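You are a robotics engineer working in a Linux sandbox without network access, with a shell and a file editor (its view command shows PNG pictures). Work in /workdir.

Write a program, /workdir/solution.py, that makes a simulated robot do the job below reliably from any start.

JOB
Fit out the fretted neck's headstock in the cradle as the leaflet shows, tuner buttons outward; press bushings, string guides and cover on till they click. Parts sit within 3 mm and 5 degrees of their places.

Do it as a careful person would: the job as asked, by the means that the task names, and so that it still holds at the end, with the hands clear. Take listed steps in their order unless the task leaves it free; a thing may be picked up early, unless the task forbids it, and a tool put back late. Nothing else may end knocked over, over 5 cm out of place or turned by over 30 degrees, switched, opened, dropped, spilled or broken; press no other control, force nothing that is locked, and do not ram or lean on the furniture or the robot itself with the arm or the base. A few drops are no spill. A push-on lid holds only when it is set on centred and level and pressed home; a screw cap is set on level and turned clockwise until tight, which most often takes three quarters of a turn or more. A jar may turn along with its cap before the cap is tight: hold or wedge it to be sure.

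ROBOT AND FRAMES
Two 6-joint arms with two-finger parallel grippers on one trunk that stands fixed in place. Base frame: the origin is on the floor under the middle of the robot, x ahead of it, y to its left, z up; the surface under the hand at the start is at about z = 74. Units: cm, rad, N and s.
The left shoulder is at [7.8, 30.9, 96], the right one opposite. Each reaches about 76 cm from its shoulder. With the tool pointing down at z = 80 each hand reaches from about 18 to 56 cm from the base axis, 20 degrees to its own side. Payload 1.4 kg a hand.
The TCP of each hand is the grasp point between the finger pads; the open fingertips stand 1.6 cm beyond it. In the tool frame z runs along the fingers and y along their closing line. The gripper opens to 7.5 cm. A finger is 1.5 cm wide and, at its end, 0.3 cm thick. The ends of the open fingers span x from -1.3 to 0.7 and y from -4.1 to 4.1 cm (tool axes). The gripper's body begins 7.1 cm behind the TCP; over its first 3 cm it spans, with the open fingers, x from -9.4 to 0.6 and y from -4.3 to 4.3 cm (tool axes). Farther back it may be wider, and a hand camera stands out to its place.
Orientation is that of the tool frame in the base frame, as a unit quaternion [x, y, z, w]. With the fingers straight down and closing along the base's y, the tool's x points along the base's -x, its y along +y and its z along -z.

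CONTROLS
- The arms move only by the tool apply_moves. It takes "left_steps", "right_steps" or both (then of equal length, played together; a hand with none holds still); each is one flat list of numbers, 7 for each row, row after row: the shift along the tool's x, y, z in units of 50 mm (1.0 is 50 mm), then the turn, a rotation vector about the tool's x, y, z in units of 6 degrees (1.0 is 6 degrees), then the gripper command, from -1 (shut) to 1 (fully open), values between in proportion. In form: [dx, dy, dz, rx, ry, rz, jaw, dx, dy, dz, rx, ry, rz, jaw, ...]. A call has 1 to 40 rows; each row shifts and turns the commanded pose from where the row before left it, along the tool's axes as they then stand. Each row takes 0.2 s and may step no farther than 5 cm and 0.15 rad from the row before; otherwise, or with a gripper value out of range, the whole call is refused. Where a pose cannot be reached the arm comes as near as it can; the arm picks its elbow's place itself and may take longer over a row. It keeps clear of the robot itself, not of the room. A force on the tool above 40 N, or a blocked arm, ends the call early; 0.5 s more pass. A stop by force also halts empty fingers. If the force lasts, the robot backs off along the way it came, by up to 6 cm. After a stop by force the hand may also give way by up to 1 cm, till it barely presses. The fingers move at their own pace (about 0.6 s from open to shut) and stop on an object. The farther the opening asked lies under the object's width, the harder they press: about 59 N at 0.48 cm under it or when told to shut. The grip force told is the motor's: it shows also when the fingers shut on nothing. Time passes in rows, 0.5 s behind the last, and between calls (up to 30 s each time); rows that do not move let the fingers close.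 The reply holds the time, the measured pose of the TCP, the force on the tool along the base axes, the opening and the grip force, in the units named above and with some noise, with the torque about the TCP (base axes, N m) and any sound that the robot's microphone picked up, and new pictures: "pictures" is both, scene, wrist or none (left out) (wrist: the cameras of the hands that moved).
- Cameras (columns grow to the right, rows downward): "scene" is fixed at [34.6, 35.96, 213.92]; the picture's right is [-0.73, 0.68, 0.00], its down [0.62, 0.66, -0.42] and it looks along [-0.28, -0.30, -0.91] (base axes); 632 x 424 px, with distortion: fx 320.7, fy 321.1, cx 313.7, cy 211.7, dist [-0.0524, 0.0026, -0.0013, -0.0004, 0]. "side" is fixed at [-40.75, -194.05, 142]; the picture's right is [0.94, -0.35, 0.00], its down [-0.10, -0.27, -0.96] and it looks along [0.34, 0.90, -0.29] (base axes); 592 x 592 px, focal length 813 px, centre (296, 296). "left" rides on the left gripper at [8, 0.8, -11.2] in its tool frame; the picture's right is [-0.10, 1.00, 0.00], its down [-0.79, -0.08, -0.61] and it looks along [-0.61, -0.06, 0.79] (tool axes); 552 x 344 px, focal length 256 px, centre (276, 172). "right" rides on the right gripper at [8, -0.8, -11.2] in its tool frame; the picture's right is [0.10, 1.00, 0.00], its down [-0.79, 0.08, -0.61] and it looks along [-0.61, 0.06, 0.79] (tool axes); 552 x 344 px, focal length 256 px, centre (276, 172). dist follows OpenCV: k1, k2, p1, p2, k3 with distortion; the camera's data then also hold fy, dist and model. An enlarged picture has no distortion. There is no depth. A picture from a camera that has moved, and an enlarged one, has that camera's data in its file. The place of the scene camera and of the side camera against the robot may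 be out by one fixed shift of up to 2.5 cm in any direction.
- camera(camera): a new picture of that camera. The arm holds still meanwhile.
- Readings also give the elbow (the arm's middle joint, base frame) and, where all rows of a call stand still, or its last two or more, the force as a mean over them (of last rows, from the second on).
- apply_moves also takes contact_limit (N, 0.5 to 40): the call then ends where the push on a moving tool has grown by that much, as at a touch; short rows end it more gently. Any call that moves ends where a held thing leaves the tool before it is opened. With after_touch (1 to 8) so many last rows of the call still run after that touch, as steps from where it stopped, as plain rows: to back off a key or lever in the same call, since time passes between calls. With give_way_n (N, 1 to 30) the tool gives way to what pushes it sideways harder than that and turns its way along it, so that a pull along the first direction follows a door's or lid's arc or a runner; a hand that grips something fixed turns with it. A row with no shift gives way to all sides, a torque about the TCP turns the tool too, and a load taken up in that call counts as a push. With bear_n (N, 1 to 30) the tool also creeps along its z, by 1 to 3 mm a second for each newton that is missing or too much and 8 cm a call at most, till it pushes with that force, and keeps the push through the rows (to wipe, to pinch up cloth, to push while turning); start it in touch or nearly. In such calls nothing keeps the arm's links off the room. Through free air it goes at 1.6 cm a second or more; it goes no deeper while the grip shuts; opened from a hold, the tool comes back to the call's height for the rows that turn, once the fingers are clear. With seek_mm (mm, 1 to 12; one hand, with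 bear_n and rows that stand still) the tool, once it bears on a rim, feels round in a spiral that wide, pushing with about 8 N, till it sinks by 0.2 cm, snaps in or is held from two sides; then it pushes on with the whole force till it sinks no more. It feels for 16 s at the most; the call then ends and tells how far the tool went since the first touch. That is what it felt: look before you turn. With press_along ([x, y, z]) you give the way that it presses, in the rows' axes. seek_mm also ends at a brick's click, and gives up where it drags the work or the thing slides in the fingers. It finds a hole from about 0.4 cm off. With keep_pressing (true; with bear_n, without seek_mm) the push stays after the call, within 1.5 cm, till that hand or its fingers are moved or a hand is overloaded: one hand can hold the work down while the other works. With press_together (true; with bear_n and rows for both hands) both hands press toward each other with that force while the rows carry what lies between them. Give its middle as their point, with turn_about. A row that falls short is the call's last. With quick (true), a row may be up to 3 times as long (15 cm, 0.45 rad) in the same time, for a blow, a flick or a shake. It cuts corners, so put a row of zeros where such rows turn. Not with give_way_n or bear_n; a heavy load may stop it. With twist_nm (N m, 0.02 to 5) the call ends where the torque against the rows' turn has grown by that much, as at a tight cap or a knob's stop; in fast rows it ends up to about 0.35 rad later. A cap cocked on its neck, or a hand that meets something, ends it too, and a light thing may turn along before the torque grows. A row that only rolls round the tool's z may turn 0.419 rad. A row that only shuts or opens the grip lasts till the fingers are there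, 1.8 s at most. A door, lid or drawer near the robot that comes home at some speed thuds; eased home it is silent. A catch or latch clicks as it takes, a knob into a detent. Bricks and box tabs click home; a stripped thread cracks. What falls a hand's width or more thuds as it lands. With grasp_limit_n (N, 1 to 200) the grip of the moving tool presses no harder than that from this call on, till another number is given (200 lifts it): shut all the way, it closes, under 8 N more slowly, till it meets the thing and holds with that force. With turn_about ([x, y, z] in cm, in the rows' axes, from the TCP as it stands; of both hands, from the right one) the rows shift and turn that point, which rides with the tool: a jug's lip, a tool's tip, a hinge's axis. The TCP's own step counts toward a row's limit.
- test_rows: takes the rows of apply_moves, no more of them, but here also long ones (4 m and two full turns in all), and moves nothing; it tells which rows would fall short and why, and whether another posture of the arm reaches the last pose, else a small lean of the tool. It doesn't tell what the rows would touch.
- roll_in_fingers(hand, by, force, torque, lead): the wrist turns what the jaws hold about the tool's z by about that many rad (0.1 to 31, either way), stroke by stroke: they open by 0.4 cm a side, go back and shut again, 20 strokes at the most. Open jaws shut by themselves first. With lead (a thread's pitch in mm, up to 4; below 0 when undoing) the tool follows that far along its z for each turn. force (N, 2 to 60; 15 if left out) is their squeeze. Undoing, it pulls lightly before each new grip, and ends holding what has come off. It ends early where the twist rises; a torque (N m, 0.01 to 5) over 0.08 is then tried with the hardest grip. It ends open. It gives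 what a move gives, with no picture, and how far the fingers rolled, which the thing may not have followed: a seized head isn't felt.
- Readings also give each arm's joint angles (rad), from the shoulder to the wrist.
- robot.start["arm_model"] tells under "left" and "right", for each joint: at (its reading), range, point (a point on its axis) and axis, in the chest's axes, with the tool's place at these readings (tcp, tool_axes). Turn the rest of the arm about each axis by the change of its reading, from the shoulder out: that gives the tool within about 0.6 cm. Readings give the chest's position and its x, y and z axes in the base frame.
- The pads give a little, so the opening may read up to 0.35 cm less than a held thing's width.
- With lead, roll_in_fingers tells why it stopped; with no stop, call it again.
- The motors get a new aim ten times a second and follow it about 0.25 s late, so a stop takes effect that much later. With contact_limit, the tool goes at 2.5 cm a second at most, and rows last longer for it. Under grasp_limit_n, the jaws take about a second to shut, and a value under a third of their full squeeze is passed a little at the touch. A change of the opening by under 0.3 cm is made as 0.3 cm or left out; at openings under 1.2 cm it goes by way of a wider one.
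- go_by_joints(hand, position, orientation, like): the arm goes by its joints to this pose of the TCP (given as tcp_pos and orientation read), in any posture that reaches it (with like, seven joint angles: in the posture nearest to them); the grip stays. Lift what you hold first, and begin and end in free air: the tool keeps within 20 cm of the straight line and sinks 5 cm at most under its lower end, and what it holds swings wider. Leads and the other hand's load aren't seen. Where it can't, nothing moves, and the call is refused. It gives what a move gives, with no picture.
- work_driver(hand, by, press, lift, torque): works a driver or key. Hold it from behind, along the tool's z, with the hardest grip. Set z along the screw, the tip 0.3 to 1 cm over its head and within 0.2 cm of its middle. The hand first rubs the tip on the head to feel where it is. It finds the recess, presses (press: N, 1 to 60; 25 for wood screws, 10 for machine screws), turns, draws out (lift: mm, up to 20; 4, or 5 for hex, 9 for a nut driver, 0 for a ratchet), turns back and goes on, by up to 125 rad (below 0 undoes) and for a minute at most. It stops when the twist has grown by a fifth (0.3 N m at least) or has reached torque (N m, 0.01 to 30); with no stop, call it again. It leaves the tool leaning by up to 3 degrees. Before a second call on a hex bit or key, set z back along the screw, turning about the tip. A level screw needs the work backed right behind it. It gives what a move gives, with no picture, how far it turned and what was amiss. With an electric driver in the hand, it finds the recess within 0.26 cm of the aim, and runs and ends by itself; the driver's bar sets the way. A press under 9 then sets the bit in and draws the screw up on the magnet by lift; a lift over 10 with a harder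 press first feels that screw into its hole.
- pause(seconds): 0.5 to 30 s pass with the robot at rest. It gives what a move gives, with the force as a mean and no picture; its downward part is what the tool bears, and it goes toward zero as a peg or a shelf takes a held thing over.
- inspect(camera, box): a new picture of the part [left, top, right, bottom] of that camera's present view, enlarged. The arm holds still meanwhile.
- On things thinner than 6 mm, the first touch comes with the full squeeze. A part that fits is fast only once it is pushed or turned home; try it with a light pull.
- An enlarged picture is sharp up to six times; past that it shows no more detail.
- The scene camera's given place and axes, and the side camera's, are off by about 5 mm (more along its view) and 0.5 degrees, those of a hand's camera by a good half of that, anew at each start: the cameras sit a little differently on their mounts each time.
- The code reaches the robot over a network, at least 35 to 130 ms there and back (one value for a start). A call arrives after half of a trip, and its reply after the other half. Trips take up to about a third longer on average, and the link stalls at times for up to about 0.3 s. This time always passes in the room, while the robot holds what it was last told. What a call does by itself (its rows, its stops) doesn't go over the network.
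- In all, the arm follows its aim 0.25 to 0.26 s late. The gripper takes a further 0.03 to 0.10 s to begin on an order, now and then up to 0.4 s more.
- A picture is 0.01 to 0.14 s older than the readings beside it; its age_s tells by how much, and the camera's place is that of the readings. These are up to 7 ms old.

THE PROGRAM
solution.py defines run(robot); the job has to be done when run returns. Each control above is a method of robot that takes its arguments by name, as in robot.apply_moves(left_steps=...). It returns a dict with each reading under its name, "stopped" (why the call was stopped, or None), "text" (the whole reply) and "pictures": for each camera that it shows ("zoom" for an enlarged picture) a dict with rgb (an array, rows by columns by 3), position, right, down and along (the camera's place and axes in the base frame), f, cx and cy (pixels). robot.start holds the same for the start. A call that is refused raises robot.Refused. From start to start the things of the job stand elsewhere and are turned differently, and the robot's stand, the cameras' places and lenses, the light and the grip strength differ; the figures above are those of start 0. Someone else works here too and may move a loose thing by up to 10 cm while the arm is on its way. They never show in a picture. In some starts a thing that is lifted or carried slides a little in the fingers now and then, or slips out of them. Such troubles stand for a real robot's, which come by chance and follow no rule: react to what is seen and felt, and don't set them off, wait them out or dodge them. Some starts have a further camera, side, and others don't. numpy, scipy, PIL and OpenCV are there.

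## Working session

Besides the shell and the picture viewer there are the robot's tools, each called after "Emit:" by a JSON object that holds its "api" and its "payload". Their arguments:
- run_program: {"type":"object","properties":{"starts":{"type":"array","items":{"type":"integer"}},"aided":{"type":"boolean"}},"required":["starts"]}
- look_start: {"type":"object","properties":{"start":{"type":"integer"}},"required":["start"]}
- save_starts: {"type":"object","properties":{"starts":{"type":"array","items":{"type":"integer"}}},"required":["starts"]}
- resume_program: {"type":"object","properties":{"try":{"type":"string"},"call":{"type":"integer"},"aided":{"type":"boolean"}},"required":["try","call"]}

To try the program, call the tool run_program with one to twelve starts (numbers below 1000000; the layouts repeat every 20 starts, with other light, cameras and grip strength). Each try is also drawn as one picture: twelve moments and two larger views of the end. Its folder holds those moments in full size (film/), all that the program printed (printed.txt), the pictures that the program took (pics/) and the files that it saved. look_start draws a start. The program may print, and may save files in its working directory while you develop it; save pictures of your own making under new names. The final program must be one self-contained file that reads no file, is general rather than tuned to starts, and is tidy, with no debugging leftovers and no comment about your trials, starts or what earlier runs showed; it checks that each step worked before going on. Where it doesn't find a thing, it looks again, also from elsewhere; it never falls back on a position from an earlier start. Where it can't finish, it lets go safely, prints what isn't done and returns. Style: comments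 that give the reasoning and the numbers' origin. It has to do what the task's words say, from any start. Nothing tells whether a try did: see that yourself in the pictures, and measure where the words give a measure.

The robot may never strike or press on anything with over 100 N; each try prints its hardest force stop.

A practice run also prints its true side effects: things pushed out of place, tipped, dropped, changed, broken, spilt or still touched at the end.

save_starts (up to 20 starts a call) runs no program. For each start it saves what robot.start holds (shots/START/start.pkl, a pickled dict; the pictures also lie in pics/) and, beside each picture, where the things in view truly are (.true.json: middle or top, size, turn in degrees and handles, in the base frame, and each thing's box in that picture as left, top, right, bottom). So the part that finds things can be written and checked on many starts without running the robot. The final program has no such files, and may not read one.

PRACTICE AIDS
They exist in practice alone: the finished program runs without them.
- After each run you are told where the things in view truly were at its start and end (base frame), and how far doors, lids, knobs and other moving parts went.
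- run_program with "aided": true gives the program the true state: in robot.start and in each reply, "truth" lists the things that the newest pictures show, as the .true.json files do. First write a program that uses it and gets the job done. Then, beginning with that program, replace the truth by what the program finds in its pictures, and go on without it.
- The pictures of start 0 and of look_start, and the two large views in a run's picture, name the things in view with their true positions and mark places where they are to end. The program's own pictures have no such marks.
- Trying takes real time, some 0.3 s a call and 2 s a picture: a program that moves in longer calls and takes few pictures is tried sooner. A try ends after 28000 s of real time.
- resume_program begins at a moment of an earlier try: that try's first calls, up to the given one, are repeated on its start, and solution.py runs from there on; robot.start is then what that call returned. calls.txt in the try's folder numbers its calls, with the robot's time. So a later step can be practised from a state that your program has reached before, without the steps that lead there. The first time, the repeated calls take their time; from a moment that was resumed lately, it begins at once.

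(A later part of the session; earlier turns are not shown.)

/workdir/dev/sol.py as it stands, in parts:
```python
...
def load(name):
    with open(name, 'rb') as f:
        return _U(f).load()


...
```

```bash
cd /workdir && cat src/3_vision.py src/6_evidence.py
```

```text
# ----------------------------------------------------------------------------------- vision

FINISHES = ['gold', 'pale', 'steel']


def peak(score, cell):
    """The shift in pixels at which a map of votes is highest."""
    return cell * (np.array(np.unravel_index(score.argmax(), score.shape)[::-1]) - len(score) // 2)


class View:
    """One picture, prepared for finding edges.  Poses here are in the camera's frame."""

    def __init__(self, picture):
        self.rgb = np.asarray(picture['rgb'], np.float32)
        self.f, self.centre = picture['f'], np.array([picture['cx'], picture['cy']]) - 0.5
        self.size = np.array(self.rgb.shape[1::-1])
        # Edges in brightness and in two colour differences, relative to the local brightness, so
        # that exposure and colour cast hardly matter.
        red, green, blue = cv2.split(cv2.GaussianBlur(self.rgb, (0, 0), 0.8))
        light = (red + green + blue) / 3
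        scale = 1 / (cv2.GaussianBlur(light, (0, 0), 6) + 25)
        self.tensor = 0
        for layer in (light, 2 * (red - green), 1.5 * (green - blue)):
            gx, gy = (cv2.Sobel(layer, -1, i, 1 - i, scale=1 / 8) * scale for i in (1, 0))
            self.tensor = self.tensor + cv2.merge([gx * gx, gx * gy, gy * gy])
        # Grain sets the strength below which an edge counts for little.
        grain = np.sqrt(np.median((self.tensor[::4, ::4, 0] + self.tensor[::4, ::4, 2])))
        self.soft = max(0.025, 2.5 * grain)
        self.coarse = {}

    def project(self, points):
        return points[..., :2] / np.maximum(points[..., 2:], 0.1) * self.f + self.centre

    def inside(self, pixels, border=4):
        return ((pixels >= border) & (pixels < self.size - border)).all(-1)

    def fill(self, mask, corners, value):
        """Paints the outline of a convex body, as far as it lies before the camera."""
        front, behind = corners[corners[:, 2] > 1], corners[corners[:, 2] <= 1][:, None]
        cuts = behind + (front - behind) * (1 - behind[..., 2:]) / (front[:, 2:] - behind[..., 2:])
        if len(front):
            pixels = self.project(np.vstack([front, cuts.reshape(-1, 3)]))
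            cv2.fillConvexPoly(mask, cv2.convexHull(pixels.round().astype(np.int32)), value)

    def edges(self, shape, T, screens=(), step=4.0):
        """Visible points on a shape's edges (in its own frame), and their normals in the picture.

        Each screen is a shape, its pose and a margin."""
        corners = apply(T, shape.corners)
        flat = self.project(corners)
        pairs, first = [shape.creases], shape.creases.size
        for solid in shape.solids:
            last = first + len(solid.corners)
            if solid.finish and corners[first:last, 2].min() > 2:
                hull = first + cv2.convexHull(flat[first:last].astype(np.float32), returnPoints=False)[:, 0]
                pairs.append(np.c_[hull, np.roll(hull, -1)])
            first = last
        pairs = np.concatenate(pairs)
        pairs = pairs[corners[pairs, 2].max(1) > 2.5]
        ends, depth = shape.corners[pairs], corners[pairs, 2]
        for i in (0, 1):                              # cut off what runs on behind the camera
            part = np.clip((2 - depth[:, i]) / np.maximum(depth[:, 1 - i] - depth[:, i], 1e-9), 0, 1)
            ends[:, i] += part[:, None] * (ends[:, 1 - i] - ends[:, i])
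            depth[:, i] = np.maximum(depth[:, i], 2)
        run = np.diff(self.project(apply(T, ends)), axis=1)[:, 0]
        length = np.maximum(norm(run, axis=1), 1e-6)
        total = np.r_[0, np.cumsum(length)]
        along = np.arange(step / 2, total[-1], step)
        k = np.searchsorted(total, along) - 1
        part = (along - total[k]) / length[k]
        part = part * depth[k, 0] / (part * depth[k, 0] + (1 - part) * depth[k, 1])
        points = ends[k, 0] + part[:, None] * (ends[k, 1] - ends[k, 0])
        seen = np.flatnonzero(self.inside(self.project(apply(T, points))))
        for other, pose_other, margin in [(shape, T, -0.015), *screens]:
            back = inv(pose_other)
            local = apply(back @ T, points[seen])
            for solid in other.solids:
                clear = ~solid.hides(local, back[:3, 3], margin)
                seen, local = seen[clear], local[clear]
        points, k = points[seen], k[seen]
        pixels, normals = self.project(apply(T, points)), np.c_[run[k, 1], -run[k, 0]] / length[k, None]
        # Edges that run together in the picture count once.
        i, j = cKDTree(pixels).query_pairs(np.hypot(1.5, 0.55 * step), output_type='ndarray').T
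        same = (abs((normals[i] * normals[j]).sum(1)) > 0.85) & (abs(((pixels[i] - pixels[j]) * normals[i]).sum(1)) < 1.5)
        return np.delete(points, j[same], 0), np.delete(normals, j[same], 0)

    def search(self, pixels, normals, reach):
        """How far along its normal each point has a like edge, and how clear that edge is (0 to 1)."""
        t = np.arange(-np.ceil(2 * reach + 2), np.ceil(2 * reach + 2) + 0.1, 0.5)
        probes = (pixels[:, None] + t[:, None] * normals[:, None]).astype(np.float32)
        g = cv2.remap(self.tensor, probes[..., 0], probes[..., 1], cv2.INTER_LINEAR)
        nx, ny = normals[:, :1], normals[:, 1:]
        e = np.sqrt(np.maximum((g[..., 0] - g[..., 2]) * (nx * nx - ny * ny) + 4 * g[..., 1] * nx * ny, 0))
        worth = np.zeros_like(e)
        worth[:, 1:-1] = (e[:, 1:-1] >= e[:, :-2]) & (e[:, 1:-1] > e[:, 2:])
        worth *= e / (e + self.soft) * np.exp(-0.5 * (t / reach) ** 2)
        i, k = np.arange(len(e)), np.clip(worth.argmax(1), 2, len(t) - 3)
        a, b, c = e[i, k - 2], e[i, k], e[i, k + 2]
        vertex = np.clip(0.5 * (a - c) / np.minimum(a - 2 * b + c, -1e-6), -0.5, 0.5)
        return t[k] + vertex, (worth[i, k] > 0) * b * b / (b * b + self.soft ** 2)

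    def edge_maps(self, cell):
        """Coarse maps of the edges in each of eight directions, less their local mean."""
        if cell not in self.coarse:
            maps = []
            for a in np.arange(8) * np.pi / 4:
                e = np.maximum(self.tensor @ np.float32([np.cos(a), 2 * np.sin(a), -np.cos(a)]), 0)
                e = cv2.dilate(e / (e + (1.5 * self.soft) ** 2), np.ones((cell | 1, cell | 1), np.uint8))
                e = self.shrink(e, cell)
                maps.append(e - 0.7 * cv2.blur(e, (15, 15)))
            self.coarse[cell] = np.array(maps)
        return self.coarse[cell]

    def votes(self, maps, layers, pixels, cells, cell):
        """For each shift of up to so many cells, the sum of the maps at the points.

        Each point reads one layer, which is given by its number or, for edge maps, by a normal."""
        if layers.ndim == 2:
            layers = np.round(bearing(layers.T) * 8 / np.pi).astype(int) % 8
        spots = ((pixels + 0.5) // cell).astype(int)
        low = spots.min(0) - cells
        window = self.crop(maps, low, spots.max(0) + cells + 1)
        shifts = np.lib.stride_tricks.sliding_window_view(window, (2 * cells + 1,) * 2, (1, 2))
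        x, y = (spots - cells - low).T
        return shifts[layers, y, x].sum(0)

    def surface(self, shape, T, step):
        """A grid of pixels on a shape, and the finish that shows at each."""
        corners = self.project(apply(T, shape.corners))
        low = corners.min(0)
        labels = np.zeros(((corners.max(0) - low) / step + 2).astype(int)[::-1], np.uint8)
        for solid in sorted(shape.solids, key=lambda solid: -norm(apply(T, solid.middle))):
            hull = cv2.convexHull(((self.project(apply(T, solid.corners)) - low) / step).astype(np.float32))
            inner = hull.mean(0) + (hull - hull.mean(0)) * 0.85
            cv2.fillConvexPoly(labels, (16 * inner).astype(np.int32), 1 + FINISHES.index(solid.finish), shift=4)
        y, x = np.nonzero(labels)
        return low + step * np.c_[x, y], labels[y, x] - 1

    def shrink(self, image, cell):
        w, h = self.size // cell
        return cv2.resize(image[:h * cell, :w * cell], (int(w), int(h)), interpolation=cv2.INTER_AREA)

    @staticmethod
    def crop(maps, low, high):
        """The part of the maps between two corners (x, y), filled up with zeros."""
        out = np.zeros((len(maps), high[1] - low[1], high[0] - low[0]), np.float32)
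        (x0, y0), (x1, y1) = np.maximum(low, 0), np.minimum(high, maps.shape[:0:-1])
        if x1 > x0 and y1 > y0:
            out[:, y0 - low[1]:y1 - low[1], x0 - low[0]:x1 - low[0]] = maps[:, y0:y1, x0:x1]
        return out

    def motion(self, T, points):
        """Pixels of the points, and how they move under a twist of the shape (n x 2 x 6)."""
        X = apply(T, points)
        slope = np.zeros((len(X), 2, 3))
        slope[:, 0, 0] = slope[:, 1, 1] = self.f / X[:, 2]
        slope[:, :, 2] = -self.f * X[:, :2] / X[:, 2:] ** 2
        slope = slope @ T[:3, :3]
        return self.project(X), np.concatenate([slope, np.cross(points[:, None], slope)], 2)


class Fit:
    """A shape brought onto a picture's edges, from an expected pose with a covariance of its twist."""

    def __init__(self, view, shape, expected, covariance, screens=()):
        self.view, self.shape, self.screens = view, shape, screens
        self.expected, self.covariance = expected, covariance
        self.T, self.support, self.count = expected, 0.0, 0
        points, normals = view.edges(shape, expected, screens)
        if len(points) < 12:
            return
        self.slack = self.model_error(points)
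        self.covariance = covariance + self.slack
        J = view.motion(expected, points)[1]
        spread = np.sqrt(np.einsum('nij,jk,nik->n', J, self.covariance, J).mean())
        reaches = [2.5, 2, 1.5, 1.2, 1.2]
        if spread > 2.5:
            cell = int(np.clip(spread / 7, 2, 6))
            self.T = self.sweep(points, normals, J, spread, cell)
            reaches = [2 * cell, 1.5 * cell, 1.5 * cell, cell + 1, 3] + reaches
        self.settle(reaches)

    def model_error(self, points):
        """Covariance for what no number of edge points averages out: shading, blur, size errors.

        A third of a pixel plus 0.1 mm sideways; turn and distance follow from that over the extent."""
        middle = points.mean(0)
        extent = max(np.sqrt(((points - middle) ** 2).sum(1).mean()), 0.3)
        eye = inv(self.expected)[:3, 3]
        distance = norm(middle - eye)
        blur = 0.01 + 0.3 * distance / self.view.f
        A = adjoint(pose(swing(UP, middle - eye), middle))
        sigma = np.array([0.7, 0.7, distance / extent, 1.5 / extent, 1.5 / extent, 1 / extent]) * blur
        return (A * sigma ** 2) @ A.T

    def sweep(self, points, normals, J, spread, cell):
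        """Best shift of the whole outline, tried for the likeliest changes of its form."""
        values, vectors = np.linalg.eigh(self.covariance)
        root = vectors * np.sqrt(np.maximum(values, 0))
        mean = J.mean(0) @ root
        _, sizes, modes = np.linalg.svd(((J @ root) - mean).reshape(-1, 6) / np.sqrt(len(J)), full_matrices=False)
        grids = [np.linspace(-2.2, 2.2, 2 * n + 1) if n else [0.0]
                 for n in np.minimum((1.2 * sizes[:3] / cell).astype(int), [4, 2, 1])]
        cells = int(min(3 * spread, 100) / cell) + 1
        shifts = np.stack(np.meshgrid(*[np.arange(-cells, cells + 1) * cell] * 2), -1)
        stiffness = np.linalg.inv(mean @ mean.T + cell ** 2 * np.eye(2))
        odds = np.einsum('...i,ij,...j', shifts, stiffness, shifts)
        best = (-np.inf, None)
        for amounts in np.stack(np.meshgrid(*grids), -1).reshape(-1, 3):
            moved = (J @ root - mean) @ (amounts @ modes[:3])
            pixels = self.view.project(apply(self.expected, points)) + moved
            score = self.view.votes(self.view.edge_maps(cell), normals, pixels, cells, cell) / len(points)
            score -= 0.004 * (odds + amounts @ amounts)
            if score.max() > best[0]:
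                best = (score.max(), moved + shifts.reshape(-1, 2)[score.argmax()])
        goal, T = self.view.project(apply(self.expected, points)) + best[1], self.expected
        for _ in range(3):
            pixels, J = self.view.motion(T, points)
            J = J.reshape(-1, 6)
            T = self.step(T, J.T @ J * 0.1, J.T @ (goal - pixels).ravel() * 0.1)
        return T

    def step(self, T, information, pull):
        x = untwist(inv(self.expected) @ T)
        gain = np.linalg.solve(np.eye(6) + self.covariance @ information, self.covariance)
        return self.expected @ twist(gain @ (pull + information @ x))

    def settle(self, reaches):
        for i, reach in enumerate(reaches):
            if i in (0, len(reaches) - 4):
                points, normals = self.view.edges(self.shape, self.T, self.screens)
                if len(points) < 12:
                    return
            pixels, J = self.view.motion(self.T, points)
            offset, clear = self.view.search(pixels, normals, reach)
            J = np.einsum('ni,nij->nj', normals, J)
            weight = clear / (1 + (offset / (0.7 * reach)) ** 2) ** 2
            self.information, self.pull = J.T @ (J * weight[:, None]), J.T @ (weight * offset)
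            if i < len(reaches) - 1:
                self.T = self.step(self.T, self.information, self.pull)
        self.pixels, self.match = np.clip(pixels, 0, self.view.size - 1), clear * np.exp(-0.5 * (offset / 1.1) ** 2)
        self.count, self.support = len(points), self.match.mean()
        x = untwist(inv(self.expected) @ self.T)
        self.surprise = np.sqrt(x @ np.linalg.solve(self.covariance, x))



# ----------------------------------------------------------------------------- finding things

def on_level(view, pixels, height):
    """Where the rays through these pixels meet a level plane."""
    camera = view.arm.camera
    rays = np.c_[(np.reshape(pixels, (-1, 2)) - view.centre) / view.f, np.ones(np.size(pixels) // 2)] @ camera[:3, :3].T
    points = camera[:3, 3] + rays * (height - camera[2, 3]) / np.minimum(rays[:, 2:], -0.05)
    return points.reshape(np.shape(pixels)[:-1] + (3,))


class Evidence:
    """What a picture shows of loose parts: the edges and colours that nothing known explains."""

    def __init__(self, scene, view, sought=None):
        self.scene, self.view, self.back = scene, view, inv(view.arm.camera)
        self.screens = scene.screens(view, sought)
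        self.scale = view.f / norm(on_level(view, view.size / 2, BENCH_Z) - view.arm.camera[:3, 3])
        self.cell = int(np.clip(self.scale / 10, 2, 6))
        self.ground, lines = self.grounds()
        margin = np.ones((1 + 2 * int(1.5 + 0.06 * self.scale),) * 2, np.uint8)
        self.free = cv2.erode(((self.ground > 0) & (lines == 0)).astype(np.uint8), margin).astype(np.float32)
        self.colours = self.finishes()

    def grounds(self):
        """Labels for the open tops (1 beyond the bench, 2 bench, 3 and up the large things), and the edges known on them."""
        view = self.view
        ground, lines = np.ones(view.tensor.shape[:2], np.uint8), np.zeros(view.tensor.shape[:2], np.uint8)
        view.fill(ground, apply(self.back @ self.scene.cradle.T, oblong(BENCH_X, BENCH_Y, 0)), 2)
        tops = {CRADLE.shape: [oblong((BOARD_END - BOARD_LENGTH, BOARD_END), span(0, BOARD_HALF), BOARD_TOP),
                               oblong((PLATE_BACK, PLATE_FRONT), span(0, PLATE_HALF), PLATE_TOP)],
                BLOCK.shape: [oblong(span(0, BLOCK_HALF_X), span(0, BLOCK_HALF_Y), BLOCK_TOP)],
                NECK.shape: [level(HEAD_OUTLINE, HEAD_TOP)]}
        holes = {CRADLE.shape: [oblong(span(x, POCKET_HALF), span(y, POCKET_HALF), PLATE_TOP) for x, y in POSTS],
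                 NECK.shape: [ring(HOLE_RADIUS, HEAD_TOP, x, y) for x, y in POSTS]
                 + [oblong(span(RECESS_X, RECESS_HALF_X), span(0, RECESS_HALF_Y), HEAD_TOP)]}
        label = 3
        for shape, T, _ in self.screens:
            for solid in shape.solids:
                view.fill(ground, apply(T, solid.corners), 0)
            for top in tops.get(shape, []):
                view.fill(ground, apply(T, top), label)
                label += 1
            for hole in holes.get(shape, []):
                view.fill(ground, apply(T, hole), 0)
            if shape in tops:
                x, y = view.project(apply(T, view.edges(shape, T, step=2)[0])).round().astype(int).T
                lines[y, x] = 1
                for solid in shape.solids:
                    if solid.finish:
                        view.fill(lines, apply(T, solid.corners), 1)
        return ground, lines

    def finishes(self):
        """For each finish, how much a pixel speaks for it rather than for the top beneath (-0.5 to 1)."""
        view = self.view
        red, green, blue = cv2.split(cv2.GaussianBlur(view.rgb, (0, 0), 1))
        total = red + green + blue + 30
        tint = cv2.merge([(red - blue) / total, (green - red) / total, np.log(total)])
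        usual, sigma = np.zeros_like(tint), 2 * self.scale / 8
        small, labels = view.shrink(tint, 8), cv2.resize(self.ground, tuple(view.size // 8), interpolation=cv2.INTER_NEAREST)
        for label in np.unique(labels[labels > 0]):
            mean = np.median(small[labels == label], axis=0)
            for _ in range(2):                        # a local mean that leaves out what differs
                weight = (labels == label) * np.exp(-(((small - mean) / [0.05, 0.03, 0.4]) ** 2).sum(2)).astype(np.float32) + 1e-6
                mean = cv2.GaussianBlur(small * weight[..., None], (0, 0), sigma) / cv2.GaussianBlur(weight, (0, 0), sigma)[..., None]
            usual[self.ground == label] = cv2.resize(mean, tuple(view.size))[self.ground == label]
        yellow, greenish, light = cv2.split(tint - usual)
        # Shadows only darken, and by less than half.
        odd = (yellow / 0.07) ** 2 + (greenish / 0.04) ** 2 + (np.maximum(light, 0) / 0.3) ** 2 + (np.maximum(-light - 0.5, 0) / 0.3) ** 2
        odd = odd / (1 + odd)
        gold = np.clip(np.minimum(yellow - 0.05, tint[..., 0] - 0.17) / 0.1, 0, 1)
        pale = np.clip(light / 0.4 + 0.7, 0, 1)
        maps = np.array([0.7 * odd + 0.8 * gold - 0.5, 1.3 * odd * pale - gold - 0.45, 1.1 * odd - gold - 0.3])
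        return maps * (self.ground > 0)

    def spots(self):
        """Places with unexplained edges in more than one direction, the plainest first."""
        view = self.view
        energy = view.tensor[..., 0] + view.tensor[..., 2]
        free = self.free * (self.ground > 1)
        weight = free * energy / (energy + (2 * view.soft) ** 2) ** 2
        xx, xy, yy = cv2.split(cv2.GaussianBlur(view.tensor * weight[..., None], (0, 0), 0.45 * self.scale))
        corner = (xx + yy) / 2 - np.hypot((xx - yy) / 2, xy)
        corner += 0.08 * cv2.GaussianBlur(np.maximum(self.colours.max(0), 0) * free, (0, 0), 0.45 * self.scale)
        top = cv2.dilate(corner, np.ones((int(2 * self.scale) | 1,) * 2, np.uint8))
        y, x = np.nonzero((corner == top) & (top > 0.03))
        return [self.lift(np.array([x[i], y[i]]), 0.8) for i in np.argsort(-top[y, x])]

    def lift(self, pixel, height):
        """The point on a pixel's ray at this height over whatever lies beneath it."""
        for z in np.arange(5, -0.05, -0.05):
            point = on_level(self.view, pixel, BENCH_Z + z + height)
            if self.scene.floor(point) >= BENCH_Z + z - 0.025:
                break
        return point

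    def guesses(self, point, kinds):
        """Ways in which a part may lie so that it covers this point, likeliest first."""
        view, cell, found = self.view, self.cell, []
        edge_maps = view.edge_maps(cell) * view.shrink(self.free, cell)
        colour_maps = np.array([view.shrink(layer, cell) for layer in self.colours])
        floor = self.scene.floor(point)
        for kind in kinds:
            cells = int(0.8 * kind.shape.radius * self.scale / cell) + 2
            for rank, rest in enumerate(kind.rests):
                turns = kind.turns if abs(rest[2, 2]) > 0.99 else 1
                count = int(np.ceil((8 + 8 * kind.shape.radius) / turns)) if turns else 1
                for yaw in np.arange(count) * 2 * np.pi / count / max(turns, 1):
                    T = self.back @ at(point[0], point[1], floor, yaw) @ rest
                    points, normals = view.edges(kind.shape, T, step=1.5 * cell)
                    if len(points) >= 12:
                        pixels, layers = view.surface(kind.shape, T, 2 * cell)
                        score = view.votes(edge_maps, normals, view.project(apply(T, points)), cells, cell) - 0.2 * len(points)
                        score += 0.5 * view.votes(colour_maps, layers, pixels, cells, cell) - (rank > 0)
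                        found.append((score.max(), kind, rank, yaw, view.project(apply(T, kind.balance)) + peak(score, cell)))
        return sorted(found, key=lambda entry: -entry[0])

    def worth(self, fit):
        """How much a fitted part explains, in cm of outline."""
        view = self.view
        pixels, layers = view.surface(fit.shape, fit.T, 2)
        x, y = np.clip(pixels.round().astype(int), 0, view.size - 1).T
        colour = 2.5 * self.colours[layers, y, x].sum() * (2 / self.scale) ** 2
        x, y = fit.pixels.round().astype(int).T
        return colour + ((fit.match - 0.4) * (0.3 + 0.7 * self.free[y, x])).sum() * 4 / self.scale

    def trial(self, kind, T, level=True):
        """(worth, kind, pose, fit, level) for a part that lies about at T: flat on its top, or propped up on something."""
        height, tilt = (0.15, 3 * DEG) if level else (0.3, 10 * DEG)
        fit = Fit(self.view, kind.shape, self.back @ T, doubt(T, kind.balance, 0.1, height, tilt, 8 * DEG), self.screens)
        worth = self.worth(fit) - 0.03 * fit.surprise ** 2 if fit.count else -np.inf
        return worth, kind, T, fit, level

    def identify(self, point, kinds=PARTS):
        """The trial of the part that best explains the picture at this point; or None."""
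        found, tried, guesses = [], [], self.guesses(point, kinds)
        for score, kind, rank, yaw, pixel in guesses:
            if tried.count(kind) < 4 and score > 0.4 * guesses[0][0]:
                tried.append(kind)
                rest = kind.rests[rank]
                height = apply(rest, kind.balance)[2]
                # On the very edge of a top, the ray may just miss the top that bears the part.
                places = [self.lift(pixel + self.scale * np.array(shift), height) for shift in ((0, 0), (0.3, 0), (-0.3, 0), (0, 0.3), (0, -0.3))]
                for floor in {round(self.scene.floor(place), 2) for place in places}:
                    place = on_level(self.view, pixel, floor + height)
                    worth, *trial = self.trial(kind, at(*place[:2], floor, yaw) @ rest)
                    found.append((worth - 0.3 * (rank > 0) - 0.3 * (abs(floor - self.scene.floor(place)) > 0.1), *trial))
        if not found:
            return None
        best = max(found, key=lambda entry: entry[0])
        _, kind, T, _, _ = best
        if kind is NUT:                               # its grooves match one step off, too
            best = max([best] + [self.trial(kind, T @ at(0, y, 0)) for y in span(0, GROOVE_STEP)], key=lambda entry: entry[0])
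        propped = self.trial(kind, best[2], level=False)
        return propped if propped[0] > 1.1 * best[0] + 0.5 else best
```

```bash
cd /workdir && cat src/7_survey.py; cat mk.sh build.sh dev/hooks.py dev/hooks2.py dev/t_job.py dev/lg.sh dev/sub.py
```

```text
def lying(T, sideways, turn):
    """Covariance of a large thing that lies flat on the bench."""
    return doubt(T, np.zeros(3), sideways, 0.03, 0.05 * DEG, turn)


class Survey:
    """Finds the cradle, the neck and the small parts, and finds them again when they have moved."""

    # A third to a half of what a true part of each kind explains at the least.
    LEAST_WORTH = {TUNER: 7.0, BUSHING: 2.5, GUIDE: 0.3, COVER: 4.5, NUT: 4.5}

    def __init__(self, scene):
        self.scene, self.rounds = scene, 0

    # --- large things

    def locate(self, view, kind, middle, reach, yaws):
        """The fit of a large thing, sought by the edges round its origin in a square of the bench; or None."""
        back, found = inv(view.arm.camera), []
        screens = [screen for screen in self.scene.screens(view) if screen[0] is not kind.shape]
        steps = np.linspace(-reach, reach, 2 + int(reach / 3))
        for place in np.stack(np.meshgrid(steps, steps), -1).reshape(-1, 2) + middle[:2]:
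            for yaw in yaws:
                T = back @ at(*place, BENCH_Z, yaw)
                origin = view.project(T[:3, 3])
                if not view.inside(origin):
                    continue
                points, normals = view.edges(kind.shape, T, screens)
                near = norm(points, axis=1) < 12
                if near.sum() > 40:
                    cells = int(4 * view.f / T[2, 3] / 2)
                    score = view.votes(view.edge_maps(2), normals[near], view.project(apply(T, points[near])), cells, 2)
                    found.append((score.max() / np.sqrt(near.sum()), at(*on_level(view, origin + peak(score, 2), BENCH_Z), yaw)))
        best = (0.55, None)
        for _, P in sorted(found, key=lambda entry: -entry[0])[:5]:
            fit = Fit(view, kind.shape, back @ P, doubt(P, np.zeros(3), 0.6, 0.8, 3 * DEG, 3 * DEG), screens)
            # Long straight edges match anywhere along them: only a thing's telling end proves it.
            whole = view.inside(view.project(apply(fit.T, ring(5, 1.5, sides=8)))).all()
            if fit.count > 80 and whole and fit.support > best[0]:
                best = (fit.support, fit)
        return best[1]

    def enter(self, view, kind, fit, thing=None):
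        """Takes a newly found large thing into the filter."""
        seen = view.arm.camera @ fit.T
        T = at(*on_level(view, view.project(fit.T[:3, 3]), BENCH_Z), bearing(seen[:, 0]))
        thing = thing or Thing(self.scene.belief, kind, T, np.zeros((6, 6)))
        thing.put(T, lying(T, 5, 10 * DEG))
        self.scene.accept(view, thing, fit)
        return thing

    def find_fixtures(self):
        """Looks from high above, close to the shoulders, where nothing stands in the way."""
        scene = self.scene
        for arm in scene.arms:
            scene.travel(arm, raised(scene.ready(arm), 3), within=2)
            for opening in (arm.OPEN, 1.2):
                arm.grip(opening)
                scene.measure(scene.picture(arm, arm.tool[:3, 3], 2.5 + opening / 2.5), Fingers(arm))
        for inward, pitch in ((35, 22), (25, 0), (45, 30), (15, 15), (45, 10), (25, 35)):
            for arm in scene.arms[::-1]:
                heading = -inward * DEG * np.sign(arm.foot[1])
                place = np.r_[arm.foot[:2], 101] + 24 * np.array([np.cos(heading), np.sin(heading), 0])
                scene.travel(arm, pose(tool_axes(heading, pitch * DEG), place), within=2)
                view = scene.picture(arm, apply(arm.camera, 30 * UP), 30)
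                for thing in scene.things:
                    scene.measure(view, thing)
                # Both lie across the bench before the robot, the neck on the near side.
                if not scene.cradle and (fit := self.locate(view, CRADLE, (50, 2), 18, np.array([84, 90, 96]) * DEG)):
                    scene.cradle = self.enter(view, CRADLE, fit)
                if not scene.neck and (fit := self.locate(view, NECK, (36, -7), 20, np.arange(78, 103, 6) * DEG)):
                    scene.neck = self.enter(view, NECK, fit)
            if scene.cradle and scene.neck:
                return
        raise Setback('the cradle and the neck were not both found')

    def seek(self, kind, T, thing=None):
        """Looks from several sides for a large thing that lies within some 10 cm of this pose; or None."""
        scene = self.scene
        arms = [arm for arm in scene.arms if not arm.held]
        for heading, slope in ((None, 25), (-50 * DEG, 35), (50 * DEG, 35)):
            view = scene.look_at(T[:3, 3], 18, arms, 38, slope * DEG, heading)
            for other in (scene.cradle, scene.neck):
                if other is not thing and other.holder not in scene.arms:
                    scene.measure(view, other)
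            if fit := self.locate(view, kind, T[:3, 3], 11, bearing(T[:, 0]) + np.arange(-24, 25, 6) * DEG):
                return self.enter(view, kind, fit, thing)
        return None

    def calibrate(self):
        """Each arm looks at the large things in several postures, which shows its errors."""
        scene = self.scene
        for arm in scene.arms[::-1]:
            scene.park(scene.other(arm))
            for thing, slope, turn in ((scene.cradle, 35, 0), (scene.neck, 10, 0), (scene.neck, 50, 50),
                                       (scene.cradle, 50, -50), (scene.cradle, 45, 50)):
                point = thing.T[:3, 3] + UP
                heading = bearing(point - arm.foot) + turn * DEG
                view = scene.look_at(point, 9, [arm], 30, slope * DEG, heading)
                for other in scene.things:
                    scene.measure(view, other)
        scene.block = self.seek(BLOCK, scene.cradle.T @ at(BLOCK_X, BLOCK_Y, 0))

    # --- small parts

    def take_in(self, view, point):
        """The part that a close picture shows at this point, entered in the filter; or None."""
        scene = self.scene
        for thing in scene.things:
            if norm(thing.place - point) < thing.shape.radius + 6:
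                scene.measure(view, thing)
        found = Evidence(scene, view).identify(point)
        if not found:
            return None
        worth, kind, T, fit, level = found
        if worth < self.LEAST_WORTH[kind] or fit.support < 1.45 * kind.support or scene.shown(view, kind.shape, T) < 0.55:
            return None
        part = Thing(scene.belief, kind, T, doubt(T, kind.balance, 2, *((0.04, 1.5 * DEG) if level else (0.3, 12 * DEG)), 30 * DEG))
        scene.accept(view, part, fit)
        scene.parts.append(part)
        return part

    def confirm(self, arm, part, closely=False):
        """Measures a part between the fingers that are about to take it, and makes sure that it is still there."""
        scene, point = self.scene, part.place
        if part is scene.neck:                        # its sides look the same all along: the other hand checks the headstock
            views = [scene.watching(scene.other(arm), apply(part.pose, UP), 9), scene.picture(arm, point, 8)]
        else:
            views = [scene.picture(arm, point, 4.5 if closely else max(2.6, part.shape.radius + 0.5))]
        if closely:
            part.loosen(doubt(part.T, part.kind.balance, 0.15, 0.02, 0.3 * DEG, 2 * DEG / part.shape.radius))
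        for view in views:
            for thing in [Fingers(view.arm)] + scene.things:
                if thing is not part and norm(apply(thing.pose, thing.shape.middle) - point) < thing.shape.radius + 6:
                    scene.measure(view, thing)
            there = scene.measure(view, part)
            if closely and part is not scene.neck:
                evidence = Evidence(scene, view, part)
                other = evidence.identify(point)
                there = there and not (other and other[0] > 1.15 * evidence.trial(part.kind, part.pose)[0] + 1)
            if not there:
                if part is not scene.neck:
                    scene.parts.remove(part)
                raise Setback(f'the {part.kind.name} is not where it was', point)

    def scan(self, view):
        """Forgets the loose parts that a picture does not bear out, and looks closely at all that it leaves unexplained."""
        scene = self.scene
        for thing in scene.things:
            loose = thing in scene.parts and thing.holder is None
            if scene.measure(view, thing) is False and loose and scene.shown(view, thing.shape, thing.pose, thing) > 0.7:
                scene.parts.remove(thing)
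        tried = []
        while len(tried) < 14:
            spots = [p for p in Evidence(scene, view).spots() if sum(norm(p - q) < 1.2 for q in tried) < 2]
            if not spots:
                return
            tried.append(spots[0])
            if not self.take_in(scene.picture(view.arm, spots[0], 4.5), spots[0]):
                tried.append(spots[0])

    def tiles(self):
        """Middles of patches that cover the open part of the bench, in a winding order."""
        xs, ys = np.linspace(BENCH_X[1] - 7, -15, 5), np.linspace(BENCH_Y[0] + 6, BENCH_Y[1] - 5, 3)
        grid = [(x, y, 0) for i, x in enumerate(xs) for y in ys[::(-1) ** i] if x > -8 or y > 0]
        return apply(self.scene.cradle.T, grid)

    def search(self, done, points=None):
        """Scans patch after patch until done() holds; each round looks from another side."""
        scene = self.scene
        heading, slope = [(None, 22), (70 * DEG, 35), (-70 * DEG, 35), (None, 5)][self.rounds % 4]
        for point in self.tiles() if points is None else points:
            if done():
                return True
            self.scan(scene.look_at(point, 8, [arm for arm in scene.arms if not arm.held], 34, slope * DEG, heading))
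        self.rounds += 1
        return done()
#!/bin/bash
# mk.sh STEPS MAXSETBACKS [checkpoint]: development build
cd /workdir; R=None; [ -n "$3" ] && R="'/workdir/$3'"
echo -e "\nSTEPS, MAXSET, RESUME = $1, $2, $R" > dev/cfg.py
./build.sh dev/cfg.py dev/hooks.py dev/hooks2.py dev/t_job.py
#!/bin/bash
# build.sh [extra files]: concatenates src/*.py (+ extras) into solution.py
cd /workdir && cat src/[0-9]*.py "$@" > solution.py && python3 dev/lint.py solution.py && python3 -c "import solution" && cp solution.py dev/sol.py && echo built


# ======================================================================= development hooks
import os, pickle, time, io, sys
SHARED = {k: v for k, v in list(globals().items()) if isinstance(v, (Shape, Kind))}
SHARED.update({k + '.shape': v.shape for k, v in list(SHARED.items()) if isinstance(v, Kind)})
DEV = dict(calls=0, pics=0, truth={}, t0=time.process_time(), view=None, img=None, robot=None)


class _P(pickle.Pickler):
    def persistent_id(self, o):
        if isinstance(o, (Shape, Kind)):
            for k, v in SHARED.items():
                if v is o:
                    return k
        if type(o).__name__ in ('Recorder', 'FakeRobot'):
            return 'robot'
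        if isinstance(o, type) and o.__module__ == __name__:
            return 'class:' + o.__name__
        if isinstance(o, View):
            return 'none'


class _U(pickle.Unpickler):
    def persistent_load(self, k):
        if k == 'none':
            return None
        if k.startswith('class:'):
            return globals()[k[6:]]
        return DEV['robot'] if k == 'robot' else SHARED[k]


def dump(o, name):
    with open(name, 'wb') as f:
        _P(f).dump(o)


def load(name):
    with open(name, 'rb') as f:
        return _U(f).load()


def log(*a):
    print('[c%d p%d cpu%.0f]' % (DEV['calls'], DEV['pics'], time.process_time() - DEV['t0']), *a, flush=True, file=DEV.get('file') or sys.stdout)


class Recorder:
    def __init__(self, robot):
        self._r, self.start, self.Refused = robot, robot.start, robot.Refused
        DEV['robot'] = self
        os.makedirs('snap', exist_ok=True)
        os.makedirs('ov', exist_ok=True)
        self._f = open('replies.pkl', 'wb')
        DEV['file'] = open('log.txt', 'w')
        np.set_printoptions(precision=3, suppress=True, linewidth=170)

    def __getattr__(self, name):
        def call(**kw):
            r = getattr(self._r, name)(**kw)
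            DEV['calls'] += 1
            DEV['reply'] = r
            pickle.dump((DEV['calls'], name, kw, {k: v for k, v in r.items() if k != 'pictures'}), self._f)
            self._f.flush()
            if r.get('stopped'):
                log('STOPPED', r['stopped'])
            if name != 'test_rows':
                odd = [l for l in r['text'].split('\n') if not l.startswith(('left_', 'right_', 'chest', 'time_s')) and 'joints allow' not in l and 'of its own' not in l and l.strip()]
                if odd:
                    log('TEXT', ' / '.join(odd)[:300])
            return r
        return call


def draw(img, view, shape, T, screens=(), colour=(255, 0, 255), step=3.0):
    P, N = view.edges(shape, T, screens, step)
    k = img.shape[1] / view.size[0]
    for u in (view.project(apply(T, P)) + 0.5) * k - 0.5:
        cv2.circle(img, tuple(int(round(c * 16)) for c in u), 8, colour, -1, cv2.LINE_AA, 4)


def canvas(view, k=2):
    return cv2.resize(np.clip(view.rgb, 0, 255).astype(np.uint8), None, fx=k, fy=k, interpolation=cv2.INTER_CUBIC)


def flush_overlay():
    if DEV['img'] is not None and os.path.isdir('ov'):
        cv2.imwrite('ov/%03d.jpg' % DEV['pics'], DEV['img'][..., ::-1], [1, 88])
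    DEV['img'] = None


_picture, _accept = Scene.picture, Scene.accept


def picture_hook(self, arm, *a, **k):
    flush_overlay()
    view = _picture(self, arm, *a, **k)
    DEV['pics'] += 1
    r = DEV.get('reply', {})
    if 'pictures' in r and os.path.isdir('snap'):
        pic = list(r['pictures'].values())[0]
        dump(dict(scene=self, arm=arm, picture=pic, truth=r.get('truth'), call=DEV['calls']), 'snap/%03d.pkl' % DEV['pics'])
    DEV['view'], DEV['img'], DEV['line'] = view, canvas(view), 0
    return view


def note(view, text):
    if view is DEV['view'] and DEV['img'] is not None:
        DEV['line'] += 1
        cv2.putText(DEV['img'], text, (4, 18 * DEV['line']), 0, 0.55, (255, 255, 0), 1, cv2.LINE_AA)


def accept_hook(self, view, thing, fit):
    if view is DEV['view'] and DEV['img'] is not None:
        draw(DEV['img'], view, fit.shape, fit.T, fit.screens, step=5)
        name = thing.kind.name if hasattr(thing, 'kind') else 'fingers'
        note(view, '%s s%.2f n%d z%.1f' % (name, fit.support, fit.count, fit.surprise))
    return _accept(self, view, thing, fit)


Scene.picture, Scene.accept = picture_hook, accept_hook


_take_in, _identify = Survey.take_in, Evidence.identify


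def identify_hook(self, point, *a):
    r = _identify(self, point, *a)
    DEV['found'] = r
    return r


def take_in_hook(self, view, point):
    part = _take_in(self, view, point)
    r = DEV['found']
    text = 'nothing' if not r else '%s w%.1f s%.2f tilt%.0f lev%d shown%.2f' % (r[1].name, r[0], r[3].support, np.arccos((view.arm.camera @ r[3].T)[2, 2]) / DEG, r[4], self.scene.shown(view, r[1].shape, r[2], part))
    log('take_in', point.round(1), 'TAKEN' if part else 'refused', text)
    note(view, text)
    if r and not part and DEV['img'] is not None:
        draw(DEV['img'], view, r[3].shape, r[3].T, r[3].screens, (255, 0, 0), 5)
    return part


Survey.take_in, Evidence.identify = take_in_hook, identify_hook


def report(S):
    for t in S.things:
        log(t.kind.name, t.pose[:3, 3], 'yaw %.1f tilt %.1f' % (bearing(t.pose[:, 0]) / DEG, np.arccos(min(t.pose[2, 2], 1)) / DEG), 'sd', np.sqrt(np.diag(S.belief.P)[t.slot]) * [1, 1, 1, 57, 57, 57])
    for a in S.arms:
        log(a.side, 'zero', a.errors[a.ZERO] / DEG, 'mount', a.errors[a.MOUNT] * [1, 1, 1, 57, 57, 57])


# ======================================================================= handling hooks
def wrap(cls, name, before=None, after=None):
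    inner = getattr(cls, name)

    def outer(self, *a, **k):
        if before:
            before(self, *a, **k)
        r = inner(self, *a, **k)
        if after:
            after(r, self, *a, **k)
        return r
    setattr(cls, name, outer)


def tool_text(T):
    return '%s lean%.0f' % (T[:3, 3].round(2), np.arccos(-T[2, 2]) / DEG)


def miss_text(seat, part):
    T = inv(seat.pose) @ part.pose
    s, h, t, u = seat.miss(part)
    A = adjoint(inv(part.pose)) @ (part.sensitivity() - seat.base.sensitivity())
    sd = np.sqrt(np.diag(A @ part.belief.P @ A.T))
    return 'xy %s h %.3f tilt %.1f turn %.1f sd %s' % ((seat.pose[:3, :3] @ T[:3, 3])[:2].round(3), h, t / DEG, u / DEG, (sd * [1, 1, 1, 57, 57, 57]).round(3))


def truth_near(point, name=None):
    t = DEV.get('reply', {}).get('truth')
    t = t['things'] if isinstance(t, dict) else (t or [])
    t = [x for x in t if name is None or name in x['name']]
    if not t:
        return ''
    x = min(t, key=lambda x: norm(np.array(x['centre']) - point))
    return 'TRUTH %s %s yaw %s tilt %s' % (x['name'], x['centre'], x.get('yaw'), x.get('tilt'))


wrap(Planner, 'plan', after=lambda w, s, *a: log('PLAN', w.part.kind.name, w.part.place.round(1), w.arm.side, 'cost %.1f hold %d yaw %.0f pitch %.0f open %.1f' % (
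    w.cost, w.part.kind.holds.index(w.hold) if w.hold in w.part.kind.holds else -1, w.yaw / DEG, w.pitch / DEG, w.opening), 'seat' if w.goal[0] else 'STOPOVER', w.goal[1][:3, 3].round(1)))
wrap(Survey, 'confirm', after=lambda r, s, arm, part, closely=False: log('  confirm', part.place.round(2), 'in tool', apply(inv(arm.tool), part.place).round(2), truth_near(part.place)))
wrap(Arm, 'grip', after=lambda r, s, o, **k: log('  grip', s.side, '%.2f -> %.2f' % (o, s.width)))
wrap(Hands, 'check_held', after=lambda r, s, arm, view=None: view is None and log('  held', apply(arm.held.T, arm.held.hold.point).round(2), 'tilt %.1f' % (angle(arm.held.pose[:3, 2], UP) / DEG)))
wrap(Hands, 'observe', after=lambda r, s, w, seat, part, both=True: log('  observe', r, miss_text(seat, part), truth_near(part.place)))
wrap(Hands, 'watch', after=lambda r, s, w, marks: log('  watch from', s.scene.other(w).camera[:3, 3].round(1), 'worker eye', w.camera[:3, 3].round(1), tool_text(w.tool)))
wrap(Hands, 'let_go', before=lambda s, arm, base=None: log('  let go'))
wrap(Hands, 'press', before=lambda s, seat, f: log('PRESS', seat.kind.name), after=lambda r, s, seat, f: log('  pressed', r.side, seat.clicked))
wrap(Hands, 'insert', before=lambda s, arm, seat, goal: log('INSERT', seat.kind.name, seat.T[:3, 3].round(1)))
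wrap(Job, 'check', after=lambda r, s, seat: log('CHECK', seat.kind.name, 'done' if seat.done else 'not yet'))
wrap(Job, 'recover', before=lambda s, place: log('RECOVER', place))
wrap(Setback, '__init__', before=lambda s, *a: log('SETBACK', *a))


def q_before(s, *a, **k):
    DEV['q'], DEV['tool'], DEV['c0'] = s.q.copy(), s.tool.copy(), DEV['calls']


def moved(s):
    return 'got %s tcp %s in %d' % (((s.q - DEV['q']) * 1000).round(1), (s.tool[:3, 3] - DEV['tool'][:3, 3]).round(3), DEV['calls'] - DEV['c0'])


def creep_before(s, wanted, *a):
    q_before(s)
    DEV['want'] = wanted()


wrap(Arm, 'creep', creep_before, lambda r, s, wanted, *a: r and log('    creep', (DEV['want'] * 1000).round(1), moved(s), 'left', (wanted() * 1000).round(1)))
wrap(Arm, 'push', q_before, lambda r, s, change, force, point, wiggle=0: log('    push', force, wiggle, (change * 1000).round(1), moved(s)))
wrap(Arm, 'bear', q_before, lambda r, s, force, point: log('    bear', force, moved(s), 'F', s.reply[s.side + '_contact_force'], 'CLICK' if 'click' in s.heard else ''))
wrap(Arm, 'move', q_before, lambda r, s, T, *a, **k: log('    move', s.side, tool_text(T), 'miss', (s.tool[:3, 3] - T[:3, 3]).round(2), 'in', DEV['calls'] - DEV['c0']))


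def checkpoint(job, *a):
    flush_overlay()
    if os.path.isdir('snap'):
        os.makedirs('ck', exist_ok=True)
        dump(job, 'ck/%04d.pkl' % DEV['calls'])
        log('CHECKPOINT', DEV['calls'], 'time', DEV.get('reply', {}).get('time_s'))


wrap(Job, 'advance', before=checkpoint)


def run(robot):
    import traceback
    robot = Recorder(robot)
    try:
        if RESUME:
            job = load(RESUME)
            DEV['calls'] = int(RESUME[-8:-4])
        else:
            job = Job(robot)
            job.prepare()
            report(job.scene)
        for kind in job.ORDER[:STEPS]:
            job.complete(kind)
        checkpoint(job)
    except Setback as e:
        print('setback', e)
    except StopIteration:
        print('stopped by limit')
    except Exception:
        print(traceback.format_exc()[-1500:])
    flush_overlay()
    print(DEV['calls'], DEV['pics'])


def _limit(*a, **k):
    DEV['setbacks'] = DEV.get('setbacks', 0) + 1
    if DEV['setbacks'] > MAXSET:
        raise StopIteration


wrap(Job, 'recover', before=_limit)
#!/bin/bash
# lg.sh folder from-pattern [lines]
awk -v p="$2" '$0 ~ p {f=1} f' /workdir/runs/$1/log.txt | grep -v "TEXT taken\|TEXT stops so far: [0-9]*$" | sed 's/ sd \[[^]]*\]//; s/TRUTH.*//; s/ cpu[0-9]*//; s/  */ /g' | cut -c1-170 | head -${3:-100}
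def sub(path, old, new, count=1):
    path=path if path.startswith('/') else __import__('glob').glob('/workdir/src/%s*.py'%path)[0]
    s=open(path).read()
    assert old in s, (path, old)
    assert count!=1 or s.count(old)==1, ('ambiguous', path, old)
    open(path,'w').write(s.replace(old,new,count))
```

```bash
cd /workdir && cat /tmp/n1.py; grep -h "heard" runs/019_start5/log.txt | sort | uniq -c | head; nproc; python3 - <<'E'
import json,glob
for s in range(20):
    f=glob.glob(f'shots/{s}/pics/*scene*.true.json')
    if not f: continue
    d=json.load(open(f[0])); th=d['things'] if isinstance(d,dict) else d
    print(s,[(t['name'][:6],t.get('centre') or t.get('middle'),t.get('yaw')) for t in th if 'cradle' in t['name'] or 'neck' in t['name']])
E
```

```text
import sys; sys.path.insert(0,'/workdir/dev')
from data import *
np.set_printoptions(precision=2, suppress=True, linewidth=200)
J=load(sorted(glob.glob('runs/019_start1/ck/*.pkl'))[-1]); S=J.scene; Pl=J.planner
print(S.cradle.T[:3,3], S.neck.T[:3,3])
seats=[s for s in J.seats if s.kind is NECK]
goals,poses=Pl.seat_goals(seats); part=S.neck
choices,tools,rel=Pl.grasps(NECK,part.pose)
ends=np.array(poses)@rel[:,None]
arm=S.arms[1]
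for i,c in enumerate(choices):
    a=Pl.awkwardness(arm,tools[i]); b=Pl.awkwardness(arm,ends[i,0])
    q,st=arm.kin.solve((inv(arm.stand)@ends[i,0])[None])
    print('yaw %.0f pitch %.0f'%(c[1]/DEG,c[2]/DEG),a,b,'stretch %.3f'%st[0],q[0],'room %.2f %.2f'%(S.room(arm,tools[i],5.8,[part],planning=True),S.room(arm,ends[i,0],5.4,[part],planning=True)))
print(arm.kin.limits.T)
      1 [c645 p229 cpu43] TEXT heard: snap
2
0 [('frette', [33.9, -36.1, 75.3], -88.0)]
1 [('frette', [44.5, -25.0, 75.3], -89.0)]
2 [('frette', [39.0, -32.3, 75.3], -89.0), ('neck c', [57.8, -23.0, 76.2], -90.0)]
3 [('frette', [37.0, -34.5, 75.3], -90.0)]
4 [('frette', [43.0, -30.9, 75.3], -89.0)]
5 [('frette', [25.8, -31.1, 75.3], -89.0)]
6 [('frette', [31.9, -40.8, 75.3], -85.0)]
7 [('frette', [27.8, -42.4, 75.3], -94.0)]
8 [('frette', [33.6, -29.9, 75.3], -88.0)]
9 [('frette', [34.2, -29.5, 75.3], -88.0)]
10 [('frette', [36.1, -29.5, 75.2], -90.0)]
11 [('frette', [25.1, -30.9, 75.3], -87.0)]
12 [('frette', [35.8, -41.0, 75.3], -91.0)]
13 [('frette', [44.3, -30.0, 75.3], -88.0)]
14 [('frette', [38.7, -21.7, 75.3], -89.0)]
15 [('frette', [32.0, -24.5, 75.3], -90.0)]
16 [('frette', [43.3, -26.2, 75.3], -94.0)]
17 [('frette', [39.1, -41.1, 75.2], -93.0)]
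18 [('frette', [40.0, -31.3, 75.3], -89.0)]
19 [('frette', [43.6, -36.4, 75.3], -91.0), ('neck c', [57.8, -23.0, 76.2], -90.0)]
```

```bash
cd /workdir && python3 - <<'E'
import json,glob
for s in range(20):
    out={}
    for f in glob.glob(f'shots/{s}/pics/*.true.json'):
        d=json.load(open(f)); th=d['things'] if isinstance(d,dict) else d
        for t in th:
            if any(k in t['name'] for k in('cradle','block','leaflet','tray')): out[t['name'][:12]]=t.get('centre')
    print(s,out)
E
python3 /tmp/n1.py | awk 'NR==1 || /yaw -90|yaw 270/' | head -30; ls shots | head -50
```

```text
0 {}
1 {}
2 {'neck cradle': [57.8, -23.0, 76.2]}
3 {}
4 {}
5 {}
6 {}
7 {}
8 {}
9 {}
10 {}
11 {'bushing bloc': [44.2, 21.0, 75.1]}
12 {}
13 {}
14 {}
15 {'bushing bloc': [49.2, 26.0, 75.1]}
16 {}
17 {}
18 {}
19 {'neck cradle': [57.8, -23.0, 76.2]}
[58.15  7.89 73.98] [44.79  0.04 74.  ]
0
1
10
11
12
13
14
15
16
17
18
19
2
3
4
5
6
7
8
9
```

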